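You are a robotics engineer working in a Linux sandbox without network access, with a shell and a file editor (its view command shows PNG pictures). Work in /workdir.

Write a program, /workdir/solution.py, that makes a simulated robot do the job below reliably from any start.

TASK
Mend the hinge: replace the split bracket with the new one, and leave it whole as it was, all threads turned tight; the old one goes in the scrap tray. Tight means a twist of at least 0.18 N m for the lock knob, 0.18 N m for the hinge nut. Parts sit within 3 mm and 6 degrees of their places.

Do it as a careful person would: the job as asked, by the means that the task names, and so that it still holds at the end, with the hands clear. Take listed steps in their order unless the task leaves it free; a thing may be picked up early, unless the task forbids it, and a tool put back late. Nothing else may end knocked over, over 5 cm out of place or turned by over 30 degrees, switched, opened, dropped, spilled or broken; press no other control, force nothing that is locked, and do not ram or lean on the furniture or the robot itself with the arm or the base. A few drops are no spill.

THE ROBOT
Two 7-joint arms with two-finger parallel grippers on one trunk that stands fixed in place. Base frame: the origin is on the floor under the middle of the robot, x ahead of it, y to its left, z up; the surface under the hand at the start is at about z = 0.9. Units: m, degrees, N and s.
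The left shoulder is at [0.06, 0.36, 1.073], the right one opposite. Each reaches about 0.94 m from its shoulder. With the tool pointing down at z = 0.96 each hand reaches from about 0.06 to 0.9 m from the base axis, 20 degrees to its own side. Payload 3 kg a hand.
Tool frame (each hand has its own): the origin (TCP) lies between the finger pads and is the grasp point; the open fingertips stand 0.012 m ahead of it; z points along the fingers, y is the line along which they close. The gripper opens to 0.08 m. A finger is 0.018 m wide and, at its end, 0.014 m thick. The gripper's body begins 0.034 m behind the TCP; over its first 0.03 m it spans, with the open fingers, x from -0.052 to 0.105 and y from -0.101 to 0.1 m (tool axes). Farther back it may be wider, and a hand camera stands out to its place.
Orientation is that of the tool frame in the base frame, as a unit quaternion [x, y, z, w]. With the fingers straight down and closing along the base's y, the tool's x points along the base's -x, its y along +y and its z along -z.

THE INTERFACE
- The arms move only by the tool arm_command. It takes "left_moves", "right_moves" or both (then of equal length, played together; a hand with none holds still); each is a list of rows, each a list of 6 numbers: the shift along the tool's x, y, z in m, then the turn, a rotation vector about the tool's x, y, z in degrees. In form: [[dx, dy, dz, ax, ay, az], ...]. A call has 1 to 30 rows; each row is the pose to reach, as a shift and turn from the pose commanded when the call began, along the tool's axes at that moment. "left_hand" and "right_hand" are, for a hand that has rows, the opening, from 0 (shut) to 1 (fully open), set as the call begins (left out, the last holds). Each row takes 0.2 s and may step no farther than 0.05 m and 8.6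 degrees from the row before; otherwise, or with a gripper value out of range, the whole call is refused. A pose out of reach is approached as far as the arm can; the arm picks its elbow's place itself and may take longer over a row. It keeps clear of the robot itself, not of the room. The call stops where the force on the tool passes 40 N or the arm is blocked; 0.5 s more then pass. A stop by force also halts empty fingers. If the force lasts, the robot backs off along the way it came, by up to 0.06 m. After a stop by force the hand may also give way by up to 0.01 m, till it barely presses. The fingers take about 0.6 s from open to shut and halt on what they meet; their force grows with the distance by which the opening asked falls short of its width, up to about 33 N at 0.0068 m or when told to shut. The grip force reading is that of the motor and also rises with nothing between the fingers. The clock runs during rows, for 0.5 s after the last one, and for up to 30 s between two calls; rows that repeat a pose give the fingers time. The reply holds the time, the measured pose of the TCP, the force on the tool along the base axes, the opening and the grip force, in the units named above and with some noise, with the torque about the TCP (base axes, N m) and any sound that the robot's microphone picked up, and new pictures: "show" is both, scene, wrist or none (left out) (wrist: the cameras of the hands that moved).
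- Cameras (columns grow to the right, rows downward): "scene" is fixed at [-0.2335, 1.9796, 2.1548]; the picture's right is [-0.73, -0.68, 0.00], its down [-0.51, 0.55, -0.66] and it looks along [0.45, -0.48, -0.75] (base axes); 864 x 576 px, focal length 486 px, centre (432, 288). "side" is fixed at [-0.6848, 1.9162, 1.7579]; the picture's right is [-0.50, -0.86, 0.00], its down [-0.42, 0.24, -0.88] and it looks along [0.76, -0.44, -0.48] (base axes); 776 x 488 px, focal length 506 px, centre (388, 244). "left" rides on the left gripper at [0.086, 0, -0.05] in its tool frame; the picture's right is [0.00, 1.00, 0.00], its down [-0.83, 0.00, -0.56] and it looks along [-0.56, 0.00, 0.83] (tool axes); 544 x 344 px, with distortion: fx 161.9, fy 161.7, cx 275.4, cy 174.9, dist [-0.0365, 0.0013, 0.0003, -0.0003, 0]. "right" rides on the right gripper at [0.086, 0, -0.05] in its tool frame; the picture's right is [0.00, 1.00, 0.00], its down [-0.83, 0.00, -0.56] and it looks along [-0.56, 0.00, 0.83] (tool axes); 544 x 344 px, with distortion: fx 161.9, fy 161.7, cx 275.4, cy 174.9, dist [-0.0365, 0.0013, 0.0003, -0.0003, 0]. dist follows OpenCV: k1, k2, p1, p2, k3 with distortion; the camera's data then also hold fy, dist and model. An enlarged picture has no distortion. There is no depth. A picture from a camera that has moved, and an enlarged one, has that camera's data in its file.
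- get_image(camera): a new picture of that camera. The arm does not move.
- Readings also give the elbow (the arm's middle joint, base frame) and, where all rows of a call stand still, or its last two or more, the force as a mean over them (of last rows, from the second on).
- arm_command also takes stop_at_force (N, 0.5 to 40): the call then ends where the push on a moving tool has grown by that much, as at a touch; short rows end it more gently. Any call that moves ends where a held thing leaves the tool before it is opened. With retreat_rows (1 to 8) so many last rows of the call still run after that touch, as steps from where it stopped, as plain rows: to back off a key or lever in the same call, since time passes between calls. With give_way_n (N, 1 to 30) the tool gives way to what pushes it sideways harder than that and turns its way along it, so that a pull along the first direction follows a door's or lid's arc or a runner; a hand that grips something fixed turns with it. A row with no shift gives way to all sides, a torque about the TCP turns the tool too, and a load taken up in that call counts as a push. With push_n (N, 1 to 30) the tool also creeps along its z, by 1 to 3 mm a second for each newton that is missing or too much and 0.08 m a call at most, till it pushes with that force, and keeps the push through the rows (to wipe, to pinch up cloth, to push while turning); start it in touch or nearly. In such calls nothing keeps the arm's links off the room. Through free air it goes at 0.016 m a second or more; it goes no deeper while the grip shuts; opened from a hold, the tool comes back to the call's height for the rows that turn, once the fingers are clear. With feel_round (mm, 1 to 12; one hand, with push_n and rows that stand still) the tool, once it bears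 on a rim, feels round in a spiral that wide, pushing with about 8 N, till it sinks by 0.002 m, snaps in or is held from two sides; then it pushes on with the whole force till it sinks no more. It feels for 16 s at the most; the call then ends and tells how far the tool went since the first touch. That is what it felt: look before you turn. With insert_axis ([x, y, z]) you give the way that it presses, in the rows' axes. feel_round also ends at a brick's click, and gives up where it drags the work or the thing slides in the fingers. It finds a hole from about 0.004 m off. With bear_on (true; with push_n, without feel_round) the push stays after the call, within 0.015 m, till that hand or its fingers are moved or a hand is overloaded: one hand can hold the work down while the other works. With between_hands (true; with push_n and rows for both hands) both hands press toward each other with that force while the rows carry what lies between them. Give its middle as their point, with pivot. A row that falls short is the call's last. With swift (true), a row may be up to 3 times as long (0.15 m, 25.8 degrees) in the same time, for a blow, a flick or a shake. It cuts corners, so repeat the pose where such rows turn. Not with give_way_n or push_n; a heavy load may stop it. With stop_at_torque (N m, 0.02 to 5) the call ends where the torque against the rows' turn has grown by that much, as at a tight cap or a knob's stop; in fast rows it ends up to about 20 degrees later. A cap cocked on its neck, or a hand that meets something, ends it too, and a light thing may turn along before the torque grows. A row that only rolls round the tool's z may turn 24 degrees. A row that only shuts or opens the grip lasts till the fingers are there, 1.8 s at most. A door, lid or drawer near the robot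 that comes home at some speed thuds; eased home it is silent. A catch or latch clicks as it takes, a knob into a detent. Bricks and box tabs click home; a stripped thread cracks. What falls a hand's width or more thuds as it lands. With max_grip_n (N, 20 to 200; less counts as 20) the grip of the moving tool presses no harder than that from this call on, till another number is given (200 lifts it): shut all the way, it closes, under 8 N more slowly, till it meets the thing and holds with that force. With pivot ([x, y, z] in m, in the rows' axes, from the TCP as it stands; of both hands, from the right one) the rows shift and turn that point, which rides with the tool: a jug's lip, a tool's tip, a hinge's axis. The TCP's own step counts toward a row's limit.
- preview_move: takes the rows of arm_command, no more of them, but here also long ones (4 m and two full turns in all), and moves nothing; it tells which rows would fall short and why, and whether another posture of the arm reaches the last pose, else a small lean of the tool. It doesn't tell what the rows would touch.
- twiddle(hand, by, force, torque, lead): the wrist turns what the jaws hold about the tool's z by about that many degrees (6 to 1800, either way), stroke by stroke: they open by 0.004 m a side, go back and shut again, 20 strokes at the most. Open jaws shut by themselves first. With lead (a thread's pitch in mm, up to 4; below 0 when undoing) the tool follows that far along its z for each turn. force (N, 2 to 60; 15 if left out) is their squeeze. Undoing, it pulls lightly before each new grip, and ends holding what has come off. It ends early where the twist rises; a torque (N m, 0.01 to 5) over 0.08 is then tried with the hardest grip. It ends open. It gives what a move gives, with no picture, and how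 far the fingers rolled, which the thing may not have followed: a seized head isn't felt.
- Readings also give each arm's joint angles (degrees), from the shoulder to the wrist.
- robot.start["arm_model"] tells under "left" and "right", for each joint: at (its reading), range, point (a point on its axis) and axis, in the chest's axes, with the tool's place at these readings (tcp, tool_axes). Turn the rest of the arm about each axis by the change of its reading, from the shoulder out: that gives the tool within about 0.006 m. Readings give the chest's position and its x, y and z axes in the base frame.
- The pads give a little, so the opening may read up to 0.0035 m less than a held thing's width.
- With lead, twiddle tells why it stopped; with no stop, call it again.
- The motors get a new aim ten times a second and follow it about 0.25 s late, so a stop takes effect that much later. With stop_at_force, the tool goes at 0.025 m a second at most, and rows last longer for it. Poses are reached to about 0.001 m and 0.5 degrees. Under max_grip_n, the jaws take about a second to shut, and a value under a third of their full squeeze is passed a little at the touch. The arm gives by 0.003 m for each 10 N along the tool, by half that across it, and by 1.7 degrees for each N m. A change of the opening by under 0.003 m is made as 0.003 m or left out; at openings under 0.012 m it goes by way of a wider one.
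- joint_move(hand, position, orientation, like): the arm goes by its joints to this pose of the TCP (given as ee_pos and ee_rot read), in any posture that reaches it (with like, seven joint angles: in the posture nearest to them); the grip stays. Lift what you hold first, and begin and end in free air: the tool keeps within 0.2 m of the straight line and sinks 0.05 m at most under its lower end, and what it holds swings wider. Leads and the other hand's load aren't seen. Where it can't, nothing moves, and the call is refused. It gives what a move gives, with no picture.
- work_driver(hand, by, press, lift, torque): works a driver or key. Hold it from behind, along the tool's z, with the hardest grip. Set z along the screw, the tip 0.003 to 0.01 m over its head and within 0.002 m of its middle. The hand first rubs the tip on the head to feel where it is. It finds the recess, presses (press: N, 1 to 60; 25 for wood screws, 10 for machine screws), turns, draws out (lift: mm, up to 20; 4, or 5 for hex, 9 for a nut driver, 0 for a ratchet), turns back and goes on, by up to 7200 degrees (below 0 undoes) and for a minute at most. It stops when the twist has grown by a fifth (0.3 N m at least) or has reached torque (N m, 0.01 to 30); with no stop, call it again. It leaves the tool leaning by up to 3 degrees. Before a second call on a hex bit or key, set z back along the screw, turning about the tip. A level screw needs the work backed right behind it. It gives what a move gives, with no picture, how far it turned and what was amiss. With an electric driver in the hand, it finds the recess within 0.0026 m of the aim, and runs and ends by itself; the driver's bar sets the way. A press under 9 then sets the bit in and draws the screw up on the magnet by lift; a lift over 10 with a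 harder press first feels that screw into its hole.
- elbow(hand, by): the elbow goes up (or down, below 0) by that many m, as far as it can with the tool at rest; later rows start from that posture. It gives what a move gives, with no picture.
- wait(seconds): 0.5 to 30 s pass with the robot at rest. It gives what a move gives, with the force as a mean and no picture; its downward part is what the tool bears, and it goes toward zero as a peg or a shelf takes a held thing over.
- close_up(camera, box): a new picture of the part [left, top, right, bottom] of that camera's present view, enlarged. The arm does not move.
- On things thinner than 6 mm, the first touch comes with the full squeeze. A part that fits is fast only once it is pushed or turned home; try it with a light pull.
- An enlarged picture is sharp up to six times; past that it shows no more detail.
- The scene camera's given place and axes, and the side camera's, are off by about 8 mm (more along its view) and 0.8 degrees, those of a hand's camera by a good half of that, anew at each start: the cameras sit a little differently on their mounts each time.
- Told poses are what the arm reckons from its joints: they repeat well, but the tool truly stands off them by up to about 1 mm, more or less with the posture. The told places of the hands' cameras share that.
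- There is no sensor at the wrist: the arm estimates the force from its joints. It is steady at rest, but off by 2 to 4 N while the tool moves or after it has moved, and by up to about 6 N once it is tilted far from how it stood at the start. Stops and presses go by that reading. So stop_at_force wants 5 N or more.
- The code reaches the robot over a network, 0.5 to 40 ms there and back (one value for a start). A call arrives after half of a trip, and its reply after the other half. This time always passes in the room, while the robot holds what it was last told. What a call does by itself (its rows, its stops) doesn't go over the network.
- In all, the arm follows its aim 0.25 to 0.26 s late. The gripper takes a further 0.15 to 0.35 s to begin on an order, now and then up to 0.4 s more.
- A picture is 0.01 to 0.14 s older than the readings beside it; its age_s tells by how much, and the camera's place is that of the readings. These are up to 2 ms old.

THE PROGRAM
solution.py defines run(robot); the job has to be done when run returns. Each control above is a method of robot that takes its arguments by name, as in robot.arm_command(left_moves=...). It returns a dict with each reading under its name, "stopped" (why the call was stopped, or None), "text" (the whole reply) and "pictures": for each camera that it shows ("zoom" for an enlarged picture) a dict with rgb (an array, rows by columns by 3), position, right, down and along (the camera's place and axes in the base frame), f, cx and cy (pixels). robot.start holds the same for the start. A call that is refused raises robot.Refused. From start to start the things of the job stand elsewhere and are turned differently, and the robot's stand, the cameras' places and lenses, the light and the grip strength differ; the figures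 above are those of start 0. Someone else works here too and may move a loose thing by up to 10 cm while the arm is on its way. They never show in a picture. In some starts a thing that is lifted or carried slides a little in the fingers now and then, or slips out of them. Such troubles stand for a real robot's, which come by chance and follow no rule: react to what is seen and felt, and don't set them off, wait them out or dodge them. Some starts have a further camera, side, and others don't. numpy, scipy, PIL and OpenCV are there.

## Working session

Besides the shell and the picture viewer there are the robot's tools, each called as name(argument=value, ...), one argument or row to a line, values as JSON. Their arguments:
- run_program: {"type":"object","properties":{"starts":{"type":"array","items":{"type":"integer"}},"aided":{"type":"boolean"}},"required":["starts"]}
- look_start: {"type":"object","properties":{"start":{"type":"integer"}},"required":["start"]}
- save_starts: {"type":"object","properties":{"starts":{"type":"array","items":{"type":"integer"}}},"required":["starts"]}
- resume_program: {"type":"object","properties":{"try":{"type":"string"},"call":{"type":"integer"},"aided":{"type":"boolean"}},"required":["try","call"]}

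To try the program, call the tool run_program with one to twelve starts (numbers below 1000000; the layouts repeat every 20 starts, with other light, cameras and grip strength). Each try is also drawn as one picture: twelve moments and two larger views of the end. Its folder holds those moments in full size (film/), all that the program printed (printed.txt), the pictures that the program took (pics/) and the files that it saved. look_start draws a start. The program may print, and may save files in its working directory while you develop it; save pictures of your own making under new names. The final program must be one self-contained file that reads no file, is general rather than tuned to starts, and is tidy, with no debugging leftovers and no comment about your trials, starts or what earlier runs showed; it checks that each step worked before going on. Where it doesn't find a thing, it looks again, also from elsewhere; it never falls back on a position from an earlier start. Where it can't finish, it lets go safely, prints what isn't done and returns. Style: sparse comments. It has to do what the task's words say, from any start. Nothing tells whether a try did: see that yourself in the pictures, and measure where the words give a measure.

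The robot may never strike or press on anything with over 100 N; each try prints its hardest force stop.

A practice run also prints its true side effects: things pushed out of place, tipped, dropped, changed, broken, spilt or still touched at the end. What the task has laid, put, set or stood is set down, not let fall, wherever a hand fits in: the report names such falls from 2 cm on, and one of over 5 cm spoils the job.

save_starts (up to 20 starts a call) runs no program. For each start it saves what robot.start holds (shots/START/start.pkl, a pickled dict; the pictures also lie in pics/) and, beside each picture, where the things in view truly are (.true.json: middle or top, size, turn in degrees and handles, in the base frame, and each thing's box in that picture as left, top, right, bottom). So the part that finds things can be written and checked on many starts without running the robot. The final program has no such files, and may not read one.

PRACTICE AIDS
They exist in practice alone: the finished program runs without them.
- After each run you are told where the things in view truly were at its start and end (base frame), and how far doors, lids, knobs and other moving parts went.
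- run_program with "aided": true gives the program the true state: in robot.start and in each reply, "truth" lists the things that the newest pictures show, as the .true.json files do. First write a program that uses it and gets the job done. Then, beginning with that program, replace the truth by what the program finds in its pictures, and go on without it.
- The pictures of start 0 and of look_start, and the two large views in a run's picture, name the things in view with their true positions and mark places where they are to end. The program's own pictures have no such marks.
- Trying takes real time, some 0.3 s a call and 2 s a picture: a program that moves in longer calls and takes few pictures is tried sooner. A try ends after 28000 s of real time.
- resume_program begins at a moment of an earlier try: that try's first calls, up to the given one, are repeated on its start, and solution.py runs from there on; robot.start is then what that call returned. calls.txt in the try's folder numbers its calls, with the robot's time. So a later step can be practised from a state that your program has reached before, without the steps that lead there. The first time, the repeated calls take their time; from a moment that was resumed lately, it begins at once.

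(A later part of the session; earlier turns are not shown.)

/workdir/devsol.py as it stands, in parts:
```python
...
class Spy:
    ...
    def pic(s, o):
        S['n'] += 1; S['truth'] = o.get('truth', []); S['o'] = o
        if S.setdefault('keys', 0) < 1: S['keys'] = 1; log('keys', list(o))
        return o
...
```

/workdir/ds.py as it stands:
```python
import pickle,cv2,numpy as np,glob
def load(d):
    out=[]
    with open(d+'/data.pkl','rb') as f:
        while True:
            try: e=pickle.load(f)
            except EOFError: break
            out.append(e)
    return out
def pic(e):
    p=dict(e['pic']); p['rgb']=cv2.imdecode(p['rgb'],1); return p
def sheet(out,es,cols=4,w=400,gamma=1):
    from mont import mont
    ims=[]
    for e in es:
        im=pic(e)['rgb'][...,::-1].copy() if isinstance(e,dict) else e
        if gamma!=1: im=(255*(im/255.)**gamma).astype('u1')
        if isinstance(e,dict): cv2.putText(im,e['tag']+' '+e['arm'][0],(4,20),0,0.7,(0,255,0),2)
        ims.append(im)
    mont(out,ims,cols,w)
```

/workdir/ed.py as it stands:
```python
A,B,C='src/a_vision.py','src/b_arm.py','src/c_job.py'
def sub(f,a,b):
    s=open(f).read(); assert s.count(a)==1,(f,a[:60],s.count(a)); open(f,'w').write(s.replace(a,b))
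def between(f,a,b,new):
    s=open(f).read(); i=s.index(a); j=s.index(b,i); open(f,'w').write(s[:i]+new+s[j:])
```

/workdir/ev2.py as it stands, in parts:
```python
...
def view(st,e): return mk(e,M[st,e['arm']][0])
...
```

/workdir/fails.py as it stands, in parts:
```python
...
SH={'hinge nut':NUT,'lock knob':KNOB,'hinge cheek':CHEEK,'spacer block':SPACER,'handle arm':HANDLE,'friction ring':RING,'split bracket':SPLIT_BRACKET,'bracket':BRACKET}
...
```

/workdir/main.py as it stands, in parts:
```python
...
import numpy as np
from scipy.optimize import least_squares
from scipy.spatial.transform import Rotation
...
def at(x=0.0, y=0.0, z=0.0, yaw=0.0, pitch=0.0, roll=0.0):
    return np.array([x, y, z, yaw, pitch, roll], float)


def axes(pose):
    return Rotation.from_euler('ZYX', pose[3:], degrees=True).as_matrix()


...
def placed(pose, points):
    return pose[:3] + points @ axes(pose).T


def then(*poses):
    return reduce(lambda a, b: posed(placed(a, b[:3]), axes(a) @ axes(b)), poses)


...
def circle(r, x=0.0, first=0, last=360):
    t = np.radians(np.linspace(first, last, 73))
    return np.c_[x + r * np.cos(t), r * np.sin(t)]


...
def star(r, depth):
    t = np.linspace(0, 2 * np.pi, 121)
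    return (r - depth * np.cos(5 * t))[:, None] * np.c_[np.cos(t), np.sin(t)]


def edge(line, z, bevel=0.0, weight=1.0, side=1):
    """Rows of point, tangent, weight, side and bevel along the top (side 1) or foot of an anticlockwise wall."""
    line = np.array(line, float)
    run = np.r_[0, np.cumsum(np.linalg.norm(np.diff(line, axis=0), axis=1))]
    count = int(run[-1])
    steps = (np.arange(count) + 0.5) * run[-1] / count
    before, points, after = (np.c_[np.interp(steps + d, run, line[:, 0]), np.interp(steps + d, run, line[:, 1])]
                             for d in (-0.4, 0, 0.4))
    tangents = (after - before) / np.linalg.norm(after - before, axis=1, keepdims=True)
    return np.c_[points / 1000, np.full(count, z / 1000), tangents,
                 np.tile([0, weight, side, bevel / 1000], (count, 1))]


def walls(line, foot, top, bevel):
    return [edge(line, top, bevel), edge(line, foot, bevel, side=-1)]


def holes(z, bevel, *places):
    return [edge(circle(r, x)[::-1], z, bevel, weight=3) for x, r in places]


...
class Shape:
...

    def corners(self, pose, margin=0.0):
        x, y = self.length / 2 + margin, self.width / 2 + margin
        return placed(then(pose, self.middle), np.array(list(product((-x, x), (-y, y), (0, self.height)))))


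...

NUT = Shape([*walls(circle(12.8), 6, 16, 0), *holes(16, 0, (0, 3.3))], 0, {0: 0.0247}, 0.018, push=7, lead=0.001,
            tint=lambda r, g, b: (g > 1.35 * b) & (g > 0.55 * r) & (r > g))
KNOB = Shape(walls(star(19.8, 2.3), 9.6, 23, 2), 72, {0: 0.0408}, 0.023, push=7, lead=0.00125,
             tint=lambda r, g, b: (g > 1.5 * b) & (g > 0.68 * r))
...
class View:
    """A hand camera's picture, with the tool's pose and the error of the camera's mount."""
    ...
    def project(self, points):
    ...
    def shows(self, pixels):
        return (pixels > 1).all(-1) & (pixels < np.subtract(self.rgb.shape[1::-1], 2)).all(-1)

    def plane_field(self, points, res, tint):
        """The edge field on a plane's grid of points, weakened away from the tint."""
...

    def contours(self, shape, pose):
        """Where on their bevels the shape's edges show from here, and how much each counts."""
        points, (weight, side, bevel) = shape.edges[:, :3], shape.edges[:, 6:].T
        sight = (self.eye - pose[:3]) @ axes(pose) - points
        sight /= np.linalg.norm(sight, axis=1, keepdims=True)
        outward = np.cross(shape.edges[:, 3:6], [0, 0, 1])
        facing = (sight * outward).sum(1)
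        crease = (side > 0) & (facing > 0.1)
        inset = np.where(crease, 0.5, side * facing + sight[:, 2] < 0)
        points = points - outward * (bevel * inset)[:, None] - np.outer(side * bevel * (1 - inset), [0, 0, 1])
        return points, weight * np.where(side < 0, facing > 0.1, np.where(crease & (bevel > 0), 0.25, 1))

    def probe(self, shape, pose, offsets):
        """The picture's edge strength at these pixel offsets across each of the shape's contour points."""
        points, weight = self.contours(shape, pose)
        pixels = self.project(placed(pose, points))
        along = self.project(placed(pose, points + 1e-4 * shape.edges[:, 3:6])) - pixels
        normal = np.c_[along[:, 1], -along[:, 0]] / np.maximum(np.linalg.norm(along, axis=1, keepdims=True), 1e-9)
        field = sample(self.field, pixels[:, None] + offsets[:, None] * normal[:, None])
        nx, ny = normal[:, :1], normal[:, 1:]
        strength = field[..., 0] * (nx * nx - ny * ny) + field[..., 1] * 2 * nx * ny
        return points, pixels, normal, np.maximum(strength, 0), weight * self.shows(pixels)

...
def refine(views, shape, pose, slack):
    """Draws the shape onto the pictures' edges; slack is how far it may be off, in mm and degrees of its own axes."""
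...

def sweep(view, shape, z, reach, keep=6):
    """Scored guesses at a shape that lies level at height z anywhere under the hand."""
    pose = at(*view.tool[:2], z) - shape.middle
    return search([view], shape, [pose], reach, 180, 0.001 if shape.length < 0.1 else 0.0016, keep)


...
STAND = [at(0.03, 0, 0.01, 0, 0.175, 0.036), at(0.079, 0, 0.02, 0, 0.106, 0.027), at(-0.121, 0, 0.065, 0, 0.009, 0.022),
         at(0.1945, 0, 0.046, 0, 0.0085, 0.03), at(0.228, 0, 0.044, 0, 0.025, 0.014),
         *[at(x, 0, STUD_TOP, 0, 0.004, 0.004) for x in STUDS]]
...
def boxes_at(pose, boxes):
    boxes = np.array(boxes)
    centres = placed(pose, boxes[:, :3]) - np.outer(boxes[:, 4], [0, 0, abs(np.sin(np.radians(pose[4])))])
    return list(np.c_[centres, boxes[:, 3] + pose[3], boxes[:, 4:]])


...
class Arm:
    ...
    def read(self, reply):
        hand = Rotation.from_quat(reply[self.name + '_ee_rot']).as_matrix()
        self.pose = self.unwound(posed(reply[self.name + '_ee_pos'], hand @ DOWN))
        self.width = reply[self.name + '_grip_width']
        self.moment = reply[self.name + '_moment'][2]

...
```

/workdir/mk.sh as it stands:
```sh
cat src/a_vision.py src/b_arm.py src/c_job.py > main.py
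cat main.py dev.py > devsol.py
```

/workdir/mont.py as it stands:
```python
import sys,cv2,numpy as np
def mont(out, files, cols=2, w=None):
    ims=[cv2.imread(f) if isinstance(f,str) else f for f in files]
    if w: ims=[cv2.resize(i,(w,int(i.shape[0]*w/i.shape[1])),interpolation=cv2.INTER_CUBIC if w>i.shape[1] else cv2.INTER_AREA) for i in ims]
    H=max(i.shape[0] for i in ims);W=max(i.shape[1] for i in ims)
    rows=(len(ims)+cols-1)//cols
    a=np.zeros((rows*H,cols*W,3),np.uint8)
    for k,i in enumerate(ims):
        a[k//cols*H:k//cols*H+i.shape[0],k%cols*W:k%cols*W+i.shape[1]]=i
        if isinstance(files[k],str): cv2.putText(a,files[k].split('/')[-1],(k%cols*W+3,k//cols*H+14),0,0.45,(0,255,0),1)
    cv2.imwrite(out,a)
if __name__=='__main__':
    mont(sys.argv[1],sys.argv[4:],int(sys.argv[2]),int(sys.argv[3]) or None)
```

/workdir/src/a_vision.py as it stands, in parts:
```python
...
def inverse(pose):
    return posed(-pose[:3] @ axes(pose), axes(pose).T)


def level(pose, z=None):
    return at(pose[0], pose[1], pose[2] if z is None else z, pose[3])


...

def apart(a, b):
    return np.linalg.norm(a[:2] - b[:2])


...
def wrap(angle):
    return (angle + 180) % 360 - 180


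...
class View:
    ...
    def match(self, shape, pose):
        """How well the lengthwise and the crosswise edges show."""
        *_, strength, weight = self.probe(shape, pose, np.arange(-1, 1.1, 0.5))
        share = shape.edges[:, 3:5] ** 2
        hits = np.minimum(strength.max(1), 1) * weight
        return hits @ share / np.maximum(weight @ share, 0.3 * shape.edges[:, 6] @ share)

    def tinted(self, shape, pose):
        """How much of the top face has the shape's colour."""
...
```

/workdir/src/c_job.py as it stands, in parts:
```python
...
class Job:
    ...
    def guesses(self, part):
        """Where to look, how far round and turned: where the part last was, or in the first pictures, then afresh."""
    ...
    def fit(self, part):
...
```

```bash
cd /workdir && cp -r src src_bak1 && cat > e2.py <<'E'
from ed import *
sub(A,'''def edge(line, z, bevel=0.0, weight=1.0, side=1):
    """Rows of point, tangent, weight, side and bevel along the top (side 1) or foot of an anticlockwise wall."""''',
'''def edge(line, z, bevel=0.0, weight=1.0, side=1, horizon=-1.0):
    """Rows of point, tangent, weight, side, bevel and horizon along the top (side 1) or foot of an anticlockwise wall.

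    The horizon is the sine of the least angle over its face from which the edge shows.
    """''')
sub(A,'np.tile([0, weight, side, bevel / 1000], (count, 1))','np.tile([0, weight, side, bevel / 1000, horizon], (count, 1))')
sub(A,'''    return [edge(circle(r, x)[::-1], z, bevel, weight=3) for x, r in places]
''','''    return [edge(circle(r, x)[::-1], z, bevel, 3, 1 if z else -1, 0.1) for x, r in places]


def collar(r, bore):
    return [edge(circle(r), 0, side=-1, horizon=-0.35), *holes(0, 0, (0, bore))]
''')
sub(A,'*holes(16, 0, (0, 3.3))], 0,','*holes(16, 0, (0, 3.3)), *collar(7, 3.3)], 0,')
sub(A,'KNOB = Shape(walls(star(19.8, 2.3), 9.6, 23, 2), 72,','KNOB = Shape([*walls(star(19.8, 2.3), 9.6, 23, 2), *collar(10, 4.2)], 72,')
between(A,'    def contours(self, shape, pose):','    def probe(','')
sub(A,'''    def corners(self, pose, margin=0.0):''','''    def contours(self, pose, eye):
        """Where on their bevels the edges show to this eye, and how much each counts."""
        points, (weight, side, bevel, horizon) = self.edges[:, :3], self.edges[:, 6:].T
        sight = (eye - pose[:3]) @ axes(pose) - points
        sight /= np.linalg.norm(sight, axis=1, keepdims=True)
        outward = self.edges[:, [4, 3, 5]] * [1, -1, 0]
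        face, wall = side * sight[:, 2], (sight * outward).sum(1)
        crease = (face > 0.1) & (wall > 0.1)
        inset = np.where(crease, 0.5, (face + wall > 0) == (wall > 0.1))
        points = points - outward * (bevel * inset)[:, None] - np.outer(side * bevel * (1 - inset), [0, 0, 1])
        seen = (np.maximum(face, wall) > 0.1) & (face > horizon)
        return points, weight * seen * np.where(crease & (bevel > 0), 0.25, 1)

    def corners(self, pose, margin=0.0):''')
sub(A,'self.contours(shape, pose)','shape.contours(pose, self.eye)')
sub(A,'def sweep(view','''def attitudes(shape):
    """The ways in which the shape may lie after a fall, as pairs of a lean and the turns to try it with."""
    if shape.repeat < 180:
        spins = range(0, shape.repeat or 1, 18)
        leans = [then(at(pitch=tilt), at(yaw=spin)) for tilt in range(0, 181 if shape.lead else 91, 15) for spin in spins]
        return leans, np.arange(0, 360, 15)
    leans = [at(pitch=pitch, roll=roll) for pitch in range(-30, 31, 6) for roll in range(-60, 91, 30)
             if abs(roll) < 40 or abs(pitch) < 7]
    return leans, np.arange(0, shape.repeat, 0.75 / shape.length)


def search_fallen(views, shape, centre, reach):
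    """Scored guesses at a shape that lies any way up on or just over the bench, within reach of the centre."""
    res = 0.0015 + shape.length / 160
    span, half = int(reach / res), int((reach + shape.length / 2 + 0.025) / res)
    x, y = np.meshgrid(*[np.arange(-half, half + 1) * res] * 2)
    layers = [np.mean([view.plane_field(centre[:3] + np.dstack([x, y, 0 * x + z]), res, shape.tint) for view in views], 0)
              for z in np.arange(0, 0.04 + shape.length / 2, 0.003)]
    windows = sliding_window_view(np.moveaxis(layers, 3, 1).copy(), (2 * span + 1,) * 2, (2, 3))
    leans, turns = attitudes(shape)
    found = []
    for lean in leans:
        pose = then(lean, -shape.middle)
        pose[2] -= placed(pose, shape.edges[:, :3])[:, 2].min()
        points, weight = shape.contours(pose, np.array([0, 0, 1.0]))
        some = np.searchsorted(np.cumsum(weight), (np.arange(60) + 0.5) / 60 * weight.sum())
        points, tangents = placed(pose, points[some]), placed(at(0, 0, 0, *pose[3:]), shape.edges[some, 3:6])
        for turn, lift in product(turns, (0, 0.009)):
            move = at(z=lift, yaw=turn)
            tx, ty, _ = placed(at(yaw=turn), tangents).T
            j, i, k = np.rint(placed(move, points) / [res, res, 0.003] + [half - span, half - span, 0]).astype(int).T
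            scores = np.tensordot(np.c_[ty * ty - tx * tx, -2 * tx * ty].astype('f4'), windows[k, :, i, j], 2)
            i, j = np.subtract(divmod(scores.argmax(), len(scores)), span)
            found.append((scores.max() / (tx * tx + ty * ty).sum(), at(*centre[:3]) + move + at(j * res, i * res), pose))
    return [(score, then(*poses)) for score, *poses in sorted(found, key=lambda item: -item[0])[:60]]


def sweep(view''')
sub(A,'from scipy.optimize','from numpy.lib.stride_tricks import sliding_window_view\nfrom scipy.optimize')
E
python3 e2.py && sh mk.sh && cat > fv.py <<'E'
import pickle,ds,sys,time,numpy as np
import main as m
from main import *
from fails import SH
from multiprocessing import Pool
cv2.setNumThreads(1)
def tilt(p): return np.degrees(np.arccos(np.clip(axes(p)[2,2],-1,1)))
def cen(s,p): return then(p,s.middle+at(z=s.height/2))[:3]
def getviews(c):
    V=[View(ds.pic(e),e['tool'],e['mount']) for e in c['es']]
    V=[v for v in V if v.shows(v.project(c['true']+np.array([[.02,.02,0],[-.02,-.02,0],[.02,-.02,0],[-.02,.02,0]]))).all()]
    out=[]
    for v in sorted(V,key=lambda v:-v.picture['f']/np.linalg.norm(v.eye-c['true'])):
        if all(np.linalg.norm(v.eye-o.eye)>.03 for o in out): out.append(v)
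    return out[:4]
def one(c):
    s=SH[c['name']]; V=getviews(c)
    if len(V)<2: return '%s %s few'%(c['run'],c['name'])
    t0=time.process_time(); ctr=at(*(c['true'][:2]+[.03,-.02]),c['hinge'][2]); G=search_fallen(V,s,ctr,.09); t1=time.process_time()
    F=[]
    for k,(sc,p) in enumerate(G[:40]):
        for _ in range(2): q,p=refine(V,s,p,(3,3,3,4,8,8))
        F.append((q,k,sc,p))
    q,k,sc,p=max(F,key=lambda f:f[0]); T=c['tilt'] if s.lead else min(c['tilt'],180-c['tilt'])
    wrong=max([f[0] for f in F if abs(tilt(f[3])-T)>20 or np.linalg.norm(cen(s,f[3])-c['true'])>.008] or [0])
    first=min([f[1] for f in F if f[0]>q-.03 and abs(tilt(f[3])-tilt(p))<15])
    return '%s %-6s v%d T%3d z%2.0f | q %.2f rank %2d (%.2f/%.2f) tilt %3.0f err %4.1f wrong %.2f cpu %.0f+%.0f'%(c['run'][4:],c['name'].split()[-1][:6],len(V),T,1e3*(c['true'][2]-.9),q,first,sc,G[0][0],tilt(p),1e3*np.linalg.norm(cen(s,p)-c['true']),wrong,t1-t0,time.process_time()-t1)
if __name__=='__main__':
    C=[c for c in pickle.load(open('cases.pkl','rb')) if c['true'][2]<.955 and not (c['name']=='split bracket' and c['tilt']<5) and not(c['true'][2]>.945 and c['tilt']<5)]
    C.sort(key=lambda c:c['name'])
    with Pool(2) as p:
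        for o in p.imap(one,C): print(o,flush=True)
E
OMP_NUM_THREADS=1 OPENBLAS_NUM_THREADS=1 python3 fv.py
```

```text
11 ring   v4 T 59 z34 | q 0.86 rank  5 (0.51/0.74) tilt  58 err  0.8 wrong 0.50 cpu 1+2
15 ring   v4 T 19 z11 | q 0.98 rank  0 (1.21/1.36) tilt  18 err  1.3 wrong 0.00 cpu 1+2
17 ring   v2 T  0 z18 | q 0.83 rank  0 (1.03/1.12) tilt   2 err  0.3 wrong 0.36 cpu 0+1
11 arm    v4 T  0 z10 | q 0.92 rank  0 (0.73/1.27) tilt   2 err  2.1 wrong 0.62 cpu 2+4
12 arm    v2 T 21 z14 | q 0.93 rank  0 (0.82/0.98) tilt  20 err  2.0 wrong 0.77 cpu 2+2
15 arm    v4 T 33 z50 | q 0.56 rank 15 (0.77/0.98) tilt  64 err 97.6 wrong 0.56 cpu 3+4
16 arm    v4 T  0 z10 | q 0.90 rank  0 (0.81/1.22) tilt   4 err  2.3 wrong 0.62 cpu 3+4
17 arm    v4 T 90 z18 | q 0.65 rank  1 (0.86/1.19) tilt  91 err  0.9 wrong 0.57 cpu 2+4
11 cheek  v2 T 23 z11 | q 0.97 rank  0 (0.71/1.08) tilt  22 err  1.0 wrong 0.58 cpu 2+2
12 cheek  v4 T  0 z 4 | q 0.99 rank  0 (0.63/1.25) tilt   1 err  0.8 wrong 0.60 cpu 2+4
14 cheek  v2 T 19 z10 | q 1.00 rank  0 (0.73/1.10) tilt  21 err  1.6 wrong 0.59 cpu 2+2
15 cheek  v2 T 21 z11 | q 0.96 rank  0 (0.78/0.97) tilt   3 err  1.2 wrong 0.42 cpu 2+2
16 cheek  v2 T 26 z17 | q 0.82 rank  0 (0.71/1.01) tilt  37 err  3.7 wrong 0.57 cpu 2+2
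17 cheek  v4 T  0 z 4 | q 1.00 rank  0 (0.75/1.23) tilt   3 err  1.0 wrong 0.54 cpu 2+3
10 nut    v2 T180 z 8 | q 0.88 rank 30 (0.87/0.95) tilt  18 err  4.0 wrong 0.88 cpu 0+1
11 nut    v2 T  0 z 8 | q 0.92 rank  0 (0.96/1.08) tilt   7 err  1.0 wrong 0.00 cpu 0+1
11 nut    v2 T  0 z 8 | q 0.93 rank  0 (1.13/1.38) tilt   9 err  2.4 wrong 0.00 cpu 0+1
12 nut    v2 T  0 z22 | q 0.98 rank  0 (0.94/1.09) tilt   1 err  1.9 wrong 0.00 cpu 0+1
12 nut    v2 T 40 z10 | q 1.00 rank  0 (0.96/1.07) tilt  39 err  1.7 wrong 0.88 cpu 0+1
15 nut    v2 T  0 z 8 | q 0.98 rank  0 (1.14/1.30) tilt  13 err  2.4 wrong 0.00 cpu 0+1
16 nut    v4 T180 z 8 | q 0.92 rank  1 (0.92/0.94) tilt 179 err  0.7 wrong 0.80 cpu 1+2
16 nut    v4 T 66 z12 | q 0.83 rank  0 (0.66/0.73) tilt  66 err  1.3 wrong 0.60 cpu 1+2
17 nut    v2 T  0 z 8 | q 0.95 rank  0 (1.16/1.34) tilt  10 err  1.6 wrong 0.00 cpu 0+1
11 knob   v2 T 41 z14 | q 1.00 rank  0 (1.05/1.12) tilt  38 err  0.9 wrong 0.81 cpu 1+2
14 knob   v4 T 90 z19 | q 0.85 rank  0 (0.49/0.72) tilt  90 err  0.8 wrong 0.75 cpu 1+3
15 knob   v2 T 48 z16 | q 0.88 rank  0 (0.73/1.02) tilt  49 err  2.3 wrong 0.71 cpu 1+2
16 knob   v4 T180 z11 | q 0.87 rank 34 (0.75/0.97) tilt   6 err 10.1 wrong 0.87 cpu 1+3
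17 knob   v2 T  0 z11 | q 0.99 rank  0 (1.39/1.54) tilt  11 err  1.5 wrong 0.00 cpu 1+2
11 block  v4 T  0 z11 | q 0.96 rank  1 (0.67/1.09) tilt   1 err  1.9 wrong 0.73 cpu 1+3
16 block  v4 T 90 z13 | q 0.84 rank  0 (0.64/1.16) tilt  89 err  0.5 wrong 0.50 cpu 1+3
17 block  v4 T  0 z11 | q 0.99 rank  0 (0.67/1.24) tilt   0 err  0.9 wrong 0.57 cpu 1+3/workdir/main.py:58: UserWarning: Gimbal lock detected. Setting third angle to zero since it is not possible to uniquely determine all angles.
  return reduce(lambda a, b: posed(placed(a, b[:3]), axes(a) @ axes(b)), poses)
/workdir/main.py:58: UserWarning: Gimbal lock detected. Setting third angle to zero since it is not possible to uniquely determine all angles.
  return reduce(lambda a, b: posed(placed(a, b[:3]), axes(a) @ axes(b)), poses)
multiprocessing.pool.RemoteTraceback: 
"""
Traceback (most recent call last):
  File "/workdir/fv.py", line 19, in one
    t0=time.process_time(); ctr=at(*(c['true'][:2]+[.03,-.02]),c['hinge'][2]); G=search_fallen(V,s,ctr,.09); t1=time.process_time()
                                                                                 ~~~~~~~~~~~~~^^^^^^^^^^^^^
  File "/workdir/main.py", line 378, in search_fallen
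    scores = np.tensordot(np.c_[ty * ty - tx * tx, -2 * tx * ty].astype('f4'), windows[k, :, i, j], 2)
                                                                               ~~~~~~~^^^^^^^^^^^^
IndexError: index 47 is out of bounds for axis 0 with size 47
"""

The above exception was the direct cause of the following exception:

Traceback (most recent call last):
  File "/workdir/fv.py", line 32, in <module>
    for o in p.imap(one,C): print(o,flush=True)
             ~~~~~~^^^^^^^
IndexError: index 47 is out of bounds for axis 0 with size 47
```

```bash
cd /workdir && cat > e3.py <<'E'
from ed import *
between(A,'def attitudes(shape):','def sweep(view','''def attitudes(shape):
    """The ways in which the shape may lie after a fall, each with the heights over the bench to try it at."""
    if shape.repeat < 180:
        leans = [then(at(pitch=pitch), at(yaw=spin)) for pitch in np.linspace(0, 180, 14 if shape.lead else 13)
                 for spin in range(0, shape.repeat or 1, 18) if shape.lead or pitch <= 90]
    else:
        leans = [at(pitch=pitch, roll=roll) for pitch in range(-36, 37, 6) for roll in range(-60, 91, 30)
                 if abs(roll) < 40 or abs(pitch) < 7]
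    return [(lean, np.arange(0, 0.09 if tilt(lean) < 13 else 0.021, 0.005)) for lean in leans]


def search_space(views, shape, centre, reach, attitudes, known):
    """Guesses at the shape within reach of a centre on the bench, apart from the known boxes; best first."""
    res = np.array([0.0015 + shape.length / 160] * 2 + [0.003])
    span, half = int(reach / res[0]), int((reach + shape.length / 2 + 0.025) / res[0])
    grid = np.mgrid[-half:half + 1, -half:half + 1, :55].T * res + centre[:3]
    space = np.mean([[view.plane_field(layer, res[0], shape.tint) for layer in grid] for view in views], 0)
    for box in known:
        local = placed(inverse(at(*box[:4])), grid)
        space[(np.abs(local[..., :2]) < box[4:] + 0.002).all(-1) & (local[..., 2] < 0.003)] = 0
    windows = sliding_window_view(np.moveaxis(space, 3, 1).copy(), (2 * span + 1,) * 2, (2, 3))
    found = []
    for lean, heights in attitudes:
        pose = then(lean, -shape.middle)
        pose[2] -= shape.lowest(pose)
        points, weight = shape.contours(pose, np.array([0, 0, 1.0]))
        some = np.searchsorted(np.cumsum(weight), (np.arange(60) + 0.5) / 60 * weight.sum())
        for turn in np.arange(0, shape.repeat, 0.75 / shape.length) if shape.repeat >= 180 else range(0, 360, 15):
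            turned = then(at(yaw=turn), pose)
            tx, ty, _ = axes(turned) @ shape.edges[some, 3:6].T
            template = (np.c_[ty * ty - tx * tx, -2 * tx * ty] / (tx * tx + ty * ty).sum()).astype('f4')
            cells = placed(turned, points[some]) / res + [half - span, half - span, 0]
            for z in heights:
                j, i, k = np.rint(cells + [0, 0, z / res[2]]).astype(int).T
                scores = np.tensordot(template, windows[k.clip(0, 54), :, i, j], 2)
                i, j = divmod(scores.argmax(), len(scores))
                found.append((scores[i, j], turned + at(*centre[:3] + res * [j - span, i - span, z / res[2]])))
    return [pose for _, pose in sorted(found, key=lambda item: -item[0])]


def fit_any(views, shape, guesses, bench):
    """Scored poses from the best guesses that differ, best first; lying level counts for a little."""
    tried, fits = [], []
    for pose in guesses[:600]:
        middle = then(pose, shape.middle)
        if len(tried) < 30 and all(np.linalg.norm((middle - other)[:3]) > 0.006 or tilt(then(inverse(other), middle)) > 20
                                   or shape.repeat and abs(wrap(middle[3] - other[3])) > 10 for other in tried):
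            tried.append(middle)
            if tilt(pose) < 20:
                fits.append(refine(views, shape, then(level(middle), -shape.middle), (3, 3, 3, 3, 0, 0)))
            for _ in range(2):
                score, pose = refine(views, shape, pose, (3, 3, 3, 4, 8, 8))
            fits.append((score - 0.04 * (tilt(pose) < 170), pose))
    return sorted((fit for fit in fits if shape.lowest(fit[1]) > bench - 0.003), key=lambda item: -item[0])


''')
sub(A,'''    def corners(self, pose, margin=0.0):''','''    def lowest(self, pose):
        return placed(pose, self.edges[:, :3])[:, 2].min() - self.edges[:, 2].min()

    def corners(self, pose, margin=0.0):''')
sub(A,'''def apart(a, b):''','''def tilt(pose):
    return np.degrees(np.arccos(np.clip(axes(pose)[2, 2], -1, 1)))


def apart(a, b):''')
s=open(A).read().replace("np.linspace(0, 180, 14 if shape.lead else 13)","np.linspace(0, 180, 14)").replace("if shape.lead or pitch <= 90]","if shape.lead or pitch < 100]"); open(A,'w').write(s)
E
python3 e3.py && sh mk.sh && python3 - <<'E'
s=open('fv.py').read()
i=s.index("    t0=time"); j=s.index("if __name__")
s=s[:i]+'''    H=c['hinge']; K=boxes_at(H,STAND)
    for t in c['es'][0]['truth']:
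        if t['name'] in SH and np.linalg.norm(np.array(t['centre'])-c['true'])>.004 and t['tilt']<5:
            o=SH[t['name']]; K.append(at(*t['centre'][:2],t['centre'][2]+o.height/2,t['yaw'],o.length/2,o.width/2))
    t0=time.process_time(); ctr=at(*(c['true'][:2]+[.03,-.02]),H[2]); G=search_space(V,s,ctr,.11,attitudes(s),K); t1=time.process_time()
    F=fit_any(V,s,G,H[2]); t2=time.process_time()
    q,p=F[0]; T=c['tilt'] if s.lead else min(c['tilt'],180-c['tilt'])
    wrong=max([f[0] for f in F if abs(tilt(f[1])-T)>20 or np.linalg.norm(cen(s,f[1])-c['true'])>.008] or [0])
    right=max([f[0] for f in F if abs(tilt(f[1])-T)<20 and np.linalg.norm(cen(s,f[1])-c['true'])<.008] or [0])
    far=max([f[0] for f in F if np.linalg.norm(cen(s,f[1])-c['true'])>.04] or [0])
    return '%s %-5s v%d T%3d z%2.0f | right %.2f wrong %.2f far %.2f tilt %3.0f err %4.1f tint %.1f cpu %.0f+%.0f'%(c['run'][4:],c['name'].split()[-1][:5],len(V),T,1e3*(c['true'][2]-.9),right,wrong,far,tilt(p),1e3*np.linalg.norm(cen(s,p)-c['true']),max(v.tinted(s,p) for v in V),t1-t0,t2-t1)
'''+s[j:].replace("if c['true'][2]<.955 and not (c['name']=='split bracket' and c['tilt']<5) and not(c['true'][2]>.945 and c['tilt']<5)","")
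open('fv.py','w').write(s.replace("return out[:4]","return out[:3]"))
E
OMP_NUM_THREADS=1 OPENBLAS_NUM_THREADS=1 python3 fv.py
```

```text
11 ring  v3 T 59 z34 | right 0.78 wrong 0.50 far 0.50 tilt  58 err  0.8 tint 1.0 cpu 3+1
12 ring  v2 T  0 z52 | right 0.89 wrong 0.50 far 0.50 tilt   0 err  1.0 tint 1.0 cpu 3+1
15 ring  v3 T 19 z11 | right 0.96 wrong 0.28 far 0.28 tilt  19 err  1.2 tint 1.0 cpu 4+2
16 ring  v2 T  0 z52 | right 0.90 wrong 0.50 far 0.50 tilt   0 err  0.8 tint 1.0 cpu 2+1
17 ring  v2 T  0 z18 | right 0.82 wrong 0.52 far 0.52 tilt   0 err  0.5 tint 1.0 cpu 3+1
11 arm   v3 T  0 z10 | right 0.90 wrong 0.65 far 0.61 tilt   0 err  2.0 tint 1.0 cpu 10+3
12 arm   v2 T 21 z14 | right 0.89 wrong 0.92 far 0.59 tilt   0 err  3.4 tint 1.0 cpu 10+2
010/14 handle arm few
15 arm   v3 T 33 z50 | right 0.00 wrong 0.50 far 0.50 tilt  91 err 79.9 tint 1.0 cpu 9+2
16 arm   v3 T  0 z10 | right 0.93 wrong 0.59 far 0.57 tilt   0 err  2.1 tint 1.0 cpu 10+3
17 arm   v3 T 90 z18 | right 0.63 wrong 0.51 far 0.41 tilt  89 err  1.3 tint 1.0 cpu 9+2
11 cheek v2 T 23 z11 | right 0.93 wrong 0.95 far 0.00 tilt   0 err  2.1 tint 1.0 cpu 8+2
12 cheek v3 T  0 z 4 | right 0.98 wrong 0.40 far 0.00 tilt   0 err  0.9 tint 1.0 cpu 7+2
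14 cheek v2 T 19 z10 | right 0.96 wrong 0.54 far 0.00 tilt  21 err  1.7 tint 1.0 cpu 7+1
15 cheek v2 T 21 z11 | right 0.92 wrong 0.95 far 0.00 tilt   0 err  0.9 tint 1.0 cpu 8+2
16 cheek v2 T 26 z17 | right 0.77 wrong 0.70 far 0.37 tilt  37 err  3.8 tint 1.0 cpu 7+2
17 cheek v3 T  0 z 4 | right 0.99 wrong 0.49 far 0.00 tilt   0 err  0.9 tint 1.0 cpu 9+3
10 nut   v2 T180 z 8 | right 0.85 wrong 0.86 far 0.00 tilt   0 err  2.1 tint 1.0 cpu 4+1
11 nut   v2 T  0 z 8 | right 0.90 wrong 0.66 far 0.49 tilt   0 err  0.9 tint 1.0 cpu 4+1
11 nut   v2 T  0 z 8 | right 0.90 wrong 0.60 far 0.38 tilt   0 err  1.8 tint 1.0 cpu 4+1
12 nut   v2 T  0 z22 | right 0.98 wrong 0.67 far 0.45 tilt   0 err  1.7 tint 1.0 cpu 3+1
12 nut   v2 T 40 z10 | right 0.96 wrong 0.72 far 0.00 tilt  39 err  1.7 tint 1.0 cpu 4+1
14 nut   v2 T  2 z86 | right 0.89 wrong 0.52 far 0.47 tilt   0 err  0.5 tint 1.0 cpu 3+1
15 nut   v2 T  0 z 8 | right 0.94 wrong 0.72 far 0.00 tilt  13 err  2.5 tint 1.0 cpu 4+1
15 nut   v2 T  0 z86 | right 0.97 wrong 0.59 far 0.56 tilt   0 err  0.8 tint 1.0 cpu 4+1
16 nut   v3 T180 z 8 | right 0.92 wrong 0.67 far 0.19 tilt 179 err  0.7 tint 1.0 cpu 4+1
16 nut   v3 T 66 z12 | right 0.79 wrong 0.53 far 0.00 tilt  66 err  1.3 tint 1.0 cpu 4+2
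17 nut   v2 T  2 z86 | right 0.90 wrong 0.60 far 0.59 tilt   0 err  1.0 tint 1.0 cpu 4+1
17 nut   v2 T  0 z 8 | right 0.92 wrong 0.71 far 0.00 tilt  11 err  1.6 tint 1.0 cpu 3+1
11 knob  v2 T 41 z14 | right 0.96 wrong 0.81 far 0.00 tilt  38 err  0.9 tint 1.0 cpu 7+2
12 knob  v2 T  0 z90 | right 0.93 wrong 0.30 far 0.30 tilt   0 err  1.8 tint 1.0 cpu 6+2
14 knob  v3 T 90 z19 | right 0.86 wrong 0.69 far 0.00 tilt  91 err  1.0 tint 1.0 cpu 7+2
15 knob  v2 T 48 z16 | right 0.85 wrong 0.70 far 0.00 tilt  49 err  2.1 tint 1.0 cpu 7+2
16 knob  v3 T180 z11 | right 0.89 wrong 0.56 far 0.00 tilt 179 err  1.6 tint 1.0 cpu 6+2
17 knob  v2 T  0 z11 | right 0.99 wrong 0.00 far 0.00 tilt   0 err  0.8 tint 1.0 cpu 6+1
11 block v3 T  0 z11 | right 0.94 wrong 0.59 far 0.00 tilt   0 err  1.9 tint 1.0 cpu 4+2
12 block v2 T  0 z59 | right 0.82 wrong 0.58 far 0.58 tilt   0 err  0.9 tint 1.0 cpu 4+2
14 block v2 T  0 z59 | right 0.89 wrong 0.65 far 0.65 tilt   0 err  1.3 tint 1.0 cpu 4+2
15 block v2 T  0 z59 | right 0.89 wrong 0.57 far 0.57 tilt   0 err  0.3 tint 1.0 cpu 4+2
16 block v3 T 90 z13 | right 0.81 wrong 0.54 far 0.00 tilt  89 err  0.5 tint 1.0 cpu 5+2
17 block v3 T  0 z11 | right 0.99 wrong 0.45 far 0.00 tilt   0 err  0.9 tint 1.0 cpu 5+2
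11 brack v3 T 12 z18 | right 0.00 wrong 0.43 far 0.43 tilt  73 err 99.0 tint 1.0 cpu 10+3
12 brack v2 T  0 z34 | right 0.00 wrong 0.40 far 0.40 tilt 120 err 119.0 tint 1.0 cpu 10+2
14 brack v2 T  0 z34 | right 0.00 wrong 0.51 far 0.51 tilt  88 err 57.9 tint 1.0 cpu 9+2
16 brack v2 T  0 z34 | right 0.00 wrong 0.42 far 0.34 tilt  61 err 17.6 tint 1.0 cpu 8+2
17 brack v2 T  0 z34 | right 0.61 wrong 0.48 far 0.39 tilt  19 err  6.3 tint 1.0 cpu 7+2
```

```bash
cd /workdir && cat > ov.py <<'E'
from fv import *
from mont import mont
def overlay(v,s,p,ctr=None,size=240,draw=True):
    ctr=cen(s,p) if ctr is None else ctr
    c=v.project(ctr); sc=v.picture['f']/np.linalg.norm(v.eye-ctr); k=size/2/(sc*(s.length/2+.01))
    im=cv2.warpAffine(v.picture['rgb'],np.array([[k,0,size/2-k*c[0]],[0,k,size/2-k*c[1]]]),(size,size),flags=cv2.INTER_CUBIC)[...,::-1].copy()
    im=(255*(im/255)**.75).astype('u1')
    if draw:
        pts,w=s.contours(p,v.eye); px=(v.project(placed(p,pts))-c)*k+size/2
        for q in px[w>0][::2]: cv2.circle(im,tuple(np.int32(q*16)),10,(255,0,255),-1,cv2.LINE_AA,4)
    return im
if __name__=='__main__':
    C=pickle.load(open('cases.pkl','rb')); ims=[]
    for run,name,T in (('10','hinge nut',180),('16','hinge nut',180),('16','lock knob',180),('15','handle arm',33),('17','handle arm',90)):
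        c=[c for c in C if c['run'][4:]==run and c['name']==name and c['tilt']==T][0]; s=SH[name]; V=getviews(c)
        if T==180: p=at(*c['true'][:2],c['hinge'][2]+s.height,0,0,180); p=max((refine(V,s,p+at(yaw=y),(3,3,1,8,0,0)) for y in (0,18,36,54)),key=lambda x:x[0])[1]
        else: p=at(*c['true'])-s.middle
        ims+=[overlay(v,s,p,c['true'],draw=T==180) for v in (V*2)[:3]]
    mont('v/a.png',ims,6,210)
E
python3 ov.py
```

```text
(no output)
```

View /workdir/v/a.png

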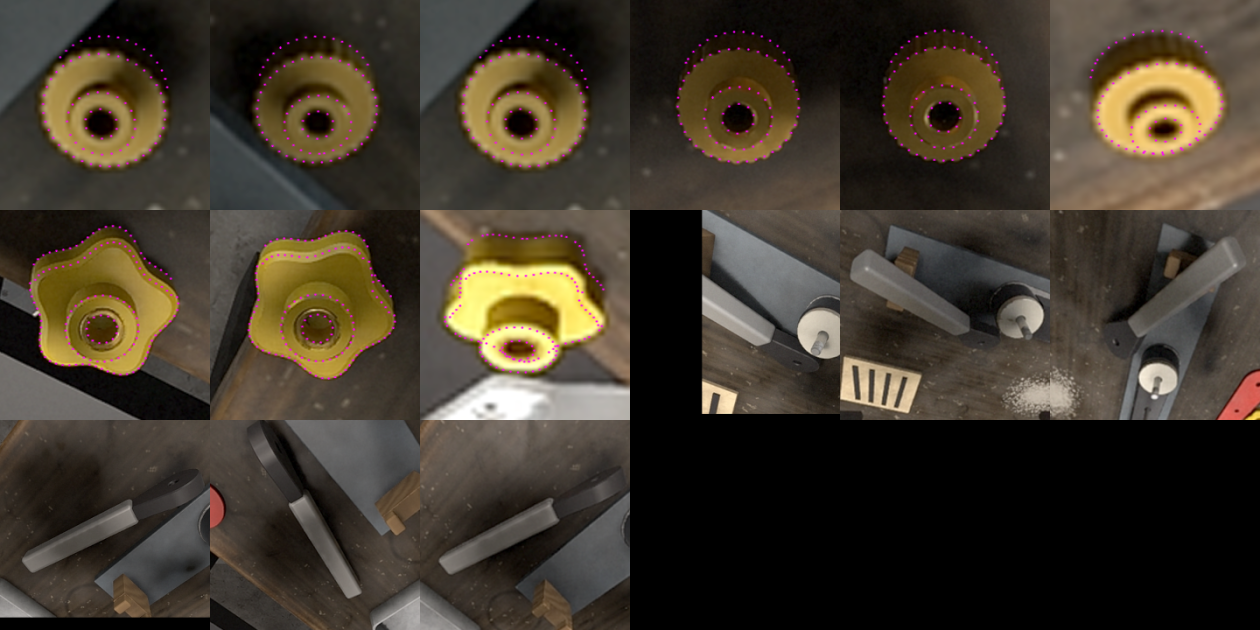

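```bash
cd /workdir && cat > e4.py <<'E'
from ed import *
between(A,'''        some = np.searchsorted''','''    return [pose for _, pose in sorted(found''','''        some = np.array([np.searchsorted(run, (np.arange(30) + 0.5) / 30 * run[-1])
                         for run in np.cumsum(weight * shape.edges[:, 3:5].T ** 2, 1)])
        for turn in np.arange(0, shape.repeat, 0.75 / shape.length) if shape.repeat >= 180 else range(0, 360, 15):
            turned = then(at(yaw=turn), pose)
            tx, ty, _ = np.moveaxis(shape.edges[some, 3:6] @ axes(turned).T, 2, 0)
            template = np.dstack([ty * ty - tx * tx, -2 * tx * ty]).reshape(2, 1, 60).astype('f4')
            cells = placed(turned, points[some]) / res + [half - span, half - span, 0]
            for z in heights:
                j, i, k = np.moveaxis(np.rint(cells + [0, 0, z / res[2]]).astype(int), 2, 0)
                scores = (template @ windows[k.clip(0, 54), :, i, j].reshape(2, 60, -1))[:, 0].clip(0).prod(0)
                i, j = divmod(scores.argmax(), 2 * span + 1)
                found.append((scores.max() / (tx * tx + ty * ty).sum(1).clip(12).prod(),
                              turned + at(*centre[:3] + res * [j - span, i - span, z / res[2]])))
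''')
sub(A,'bench - 0.003), key','bench - 0.002), key')
E
python3 e4.py && sh mk.sh && OMP_NUM_THREADS=1 OPENBLAS_NUM_THREADS=1 python3 fv.py | awk '{ if ($0 ~ /brack|arm/ || $0 !~ /right (0.9|0.8|1.0)/ || $0 ~ /wrong 0.[89]/) print }'
```

```text
11 ring  v3 T 59 z34 | right 0.79 wrong 0.53 far 0.53 tilt  58 err  0.8 tint 1.0 cpu 3+1
11 arm   v3 T  0 z10 | right 0.91 wrong 0.63 far 0.31 tilt   0 err  1.9 tint 1.0 cpu 9+2
12 arm   v2 T 21 z14 | right 0.89 wrong 0.91 far 0.57 tilt   0 err  3.7 tint 1.0 cpu 9+2
010/14 handle arm few
15 arm   v3 T 33 z50 | right 0.00 wrong 0.56 far 0.56 tilt  82 err 103.2 tint 1.0 cpu 9+2
16 arm   v3 T  0 z10 | right 0.93 wrong 0.49 far 0.44 tilt   0 err  2.1 tint 1.0 cpu 9+3
17 arm   v3 T 90 z18 | right 0.63 wrong 0.51 far 0.43 tilt  89 err  1.3 tint 1.0 cpu 9+3
11 cheek v2 T 23 z11 | right 0.93 wrong 0.96 far 0.50 tilt   0 err  1.9 tint 1.0 cpu 8+2
15 cheek v2 T 21 z11 | right 0.92 wrong 0.95 far 0.00 tilt   0 err  0.9 tint 1.0 cpu 8+2
16 cheek v2 T 26 z17 | right 0.73 wrong 0.70 far 0.42 tilt  35 err  6.3 tint 1.0 cpu 8+2
12 nut   v2 T  0 z22 | right 0.98 wrong 0.88 far 0.65 tilt   0 err  1.6 tint 1.0 cpu 3+1
16 nut   v3 T 66 z12 | right 0.79 wrong 0.53 far 0.00 tilt  66 err  1.4 tint 1.0 cpu 4+1
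11 knob  v2 T 41 z14 | right 0.96 wrong 0.81 far 0.00 tilt  38 err  1.0 tint 1.0 cpu 5+1
16 block v3 T 90 z13 | right 0.63 wrong 0.54 far 0.00 tilt  91 err  0.8 tint 1.0 cpu 5+2
11 brack v3 T 12 z18 | right 0.00 wrong 0.34 far 0.34 tilt  87 err 85.3 tint 1.0 cpu 8+3
12 brack v2 T  0 z34 | right 0.00 wrong 0.47 far 0.47 tilt  91 err 43.6 tint 1.0 cpu 8+2
14 brack v2 T  0 z34 | right 0.00 wrong 0.49 far 0.49 tilt  88 err 59.8 tint 1.0 cpu 9+2
16 brack v2 T  0 z34 | right 0.00 wrong 0.44 far 0.44 tilt 106 err 62.2 tint 1.0 cpu 9+2
17 brack v2 T  0 z34 | right 0.00 wrong 0.53 far 0.53 tilt 103 err 72.4 tint 1.0 cpu 8+2
```

```bash
cd /workdir && cat > t.py <<'E'
from ov import *
np.set_printoptions(precision=3,suppress=True,linewidth=200)
C=pickle.load(open('cases.pkl','rb')); ims=[]
for run,name in (('12','split bracket'),('11','split bracket'),('15','handle arm'),('16','spacer block')):
    c=[c for c in C if c['run'][4:]==run and c['name']==name][0]; s=SH[name]; V=getviews(c); H=c['hinge']
    T=min(c['tilt'],180-c['tilt']); F=[]
    for y in (0,180):
      for pr in ((T,0),(-T,0),(0,T),(0,-T),(T*.8,T*.6),(-T*.8,T*.6),(T*.8,-T*.6),(-T*.8,-T*.6)):
        p=then(at(*c['true'],c['yaw']+y,*pr),-s.middle-at(z=s.height/2))
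        for _ in range(2): q,p=refine(V,s,p,(3,3,3,4,8,8))
        F.append((q,p))
    q,p=max(F,key=lambda f:f[0]); print(run,name,q,p,s.lowest(p)-H[2],[v.match(s,p) for v in V])
    G=search_space(V,s,at(*(c['true'][:2]+[.03,-.02]),H[2]),.11,attitudes(s),boxes_at(H,STAND))
    print(len(G),[k for k,g in enumerate(G) if np.linalg.norm(cen(s,g)-cen(s,p))<.008 and tilt(then(inverse(p),g))<20 and abs(wrap(g[3]-p[3])*2)<20][:5])
    ims+=[overlay(v,s,p,size=300) for v in V[:2]]
mont('v/a.png',ims,4,300)
E
python3 t.py
```

```text
12 split bracket 0.7619006831199027 [ 0.605  0.06   0.92  90.394 -0.203 -0.054] 0.01970391807489691 [array([0.82, 0.85]), array([0.819, 0.674])]
29585 [1164, 1374, 1404, 1453, 1719]
11 split bracket 0.8878605134312201 [ 0.386 -0.014  0.903 77.16  -0.257 12.748] -0.0021292974727642466 [array([0.886, 0.848]), array([0.866, 0.909]), array([0.912, 0.93 ])]
29585 [441, 573, 821, 864, 1365]
15 handle arm 0.853371092845791 [ 0.704 -0.108  0.91  60.481 25.429 19.217] 0.00031040085363776004 [array([0.81 , 0.869]), array([0.864, 0.89 ]), array([0.886, 0.833])]
28365 [193, 212, 241, 265, 289]
16 spacer block 0.857241446324111 [  0.525   0.179   0.913 -88.948  -0.157 -89.13 ] -0.000721599877436474 [array([0.998, 0.929]), array([0.967, 0.714]), array([0.986, 0.929])]
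6405 []/workdir/main.py:58: UserWarning: Gimbal lock detected. Setting third angle to zero since it is not possible to uniquely determine all angles.
  return reduce(lambda a, b: posed(placed(a, b[:3]), axes(a) @ axes(b)), poses)
```

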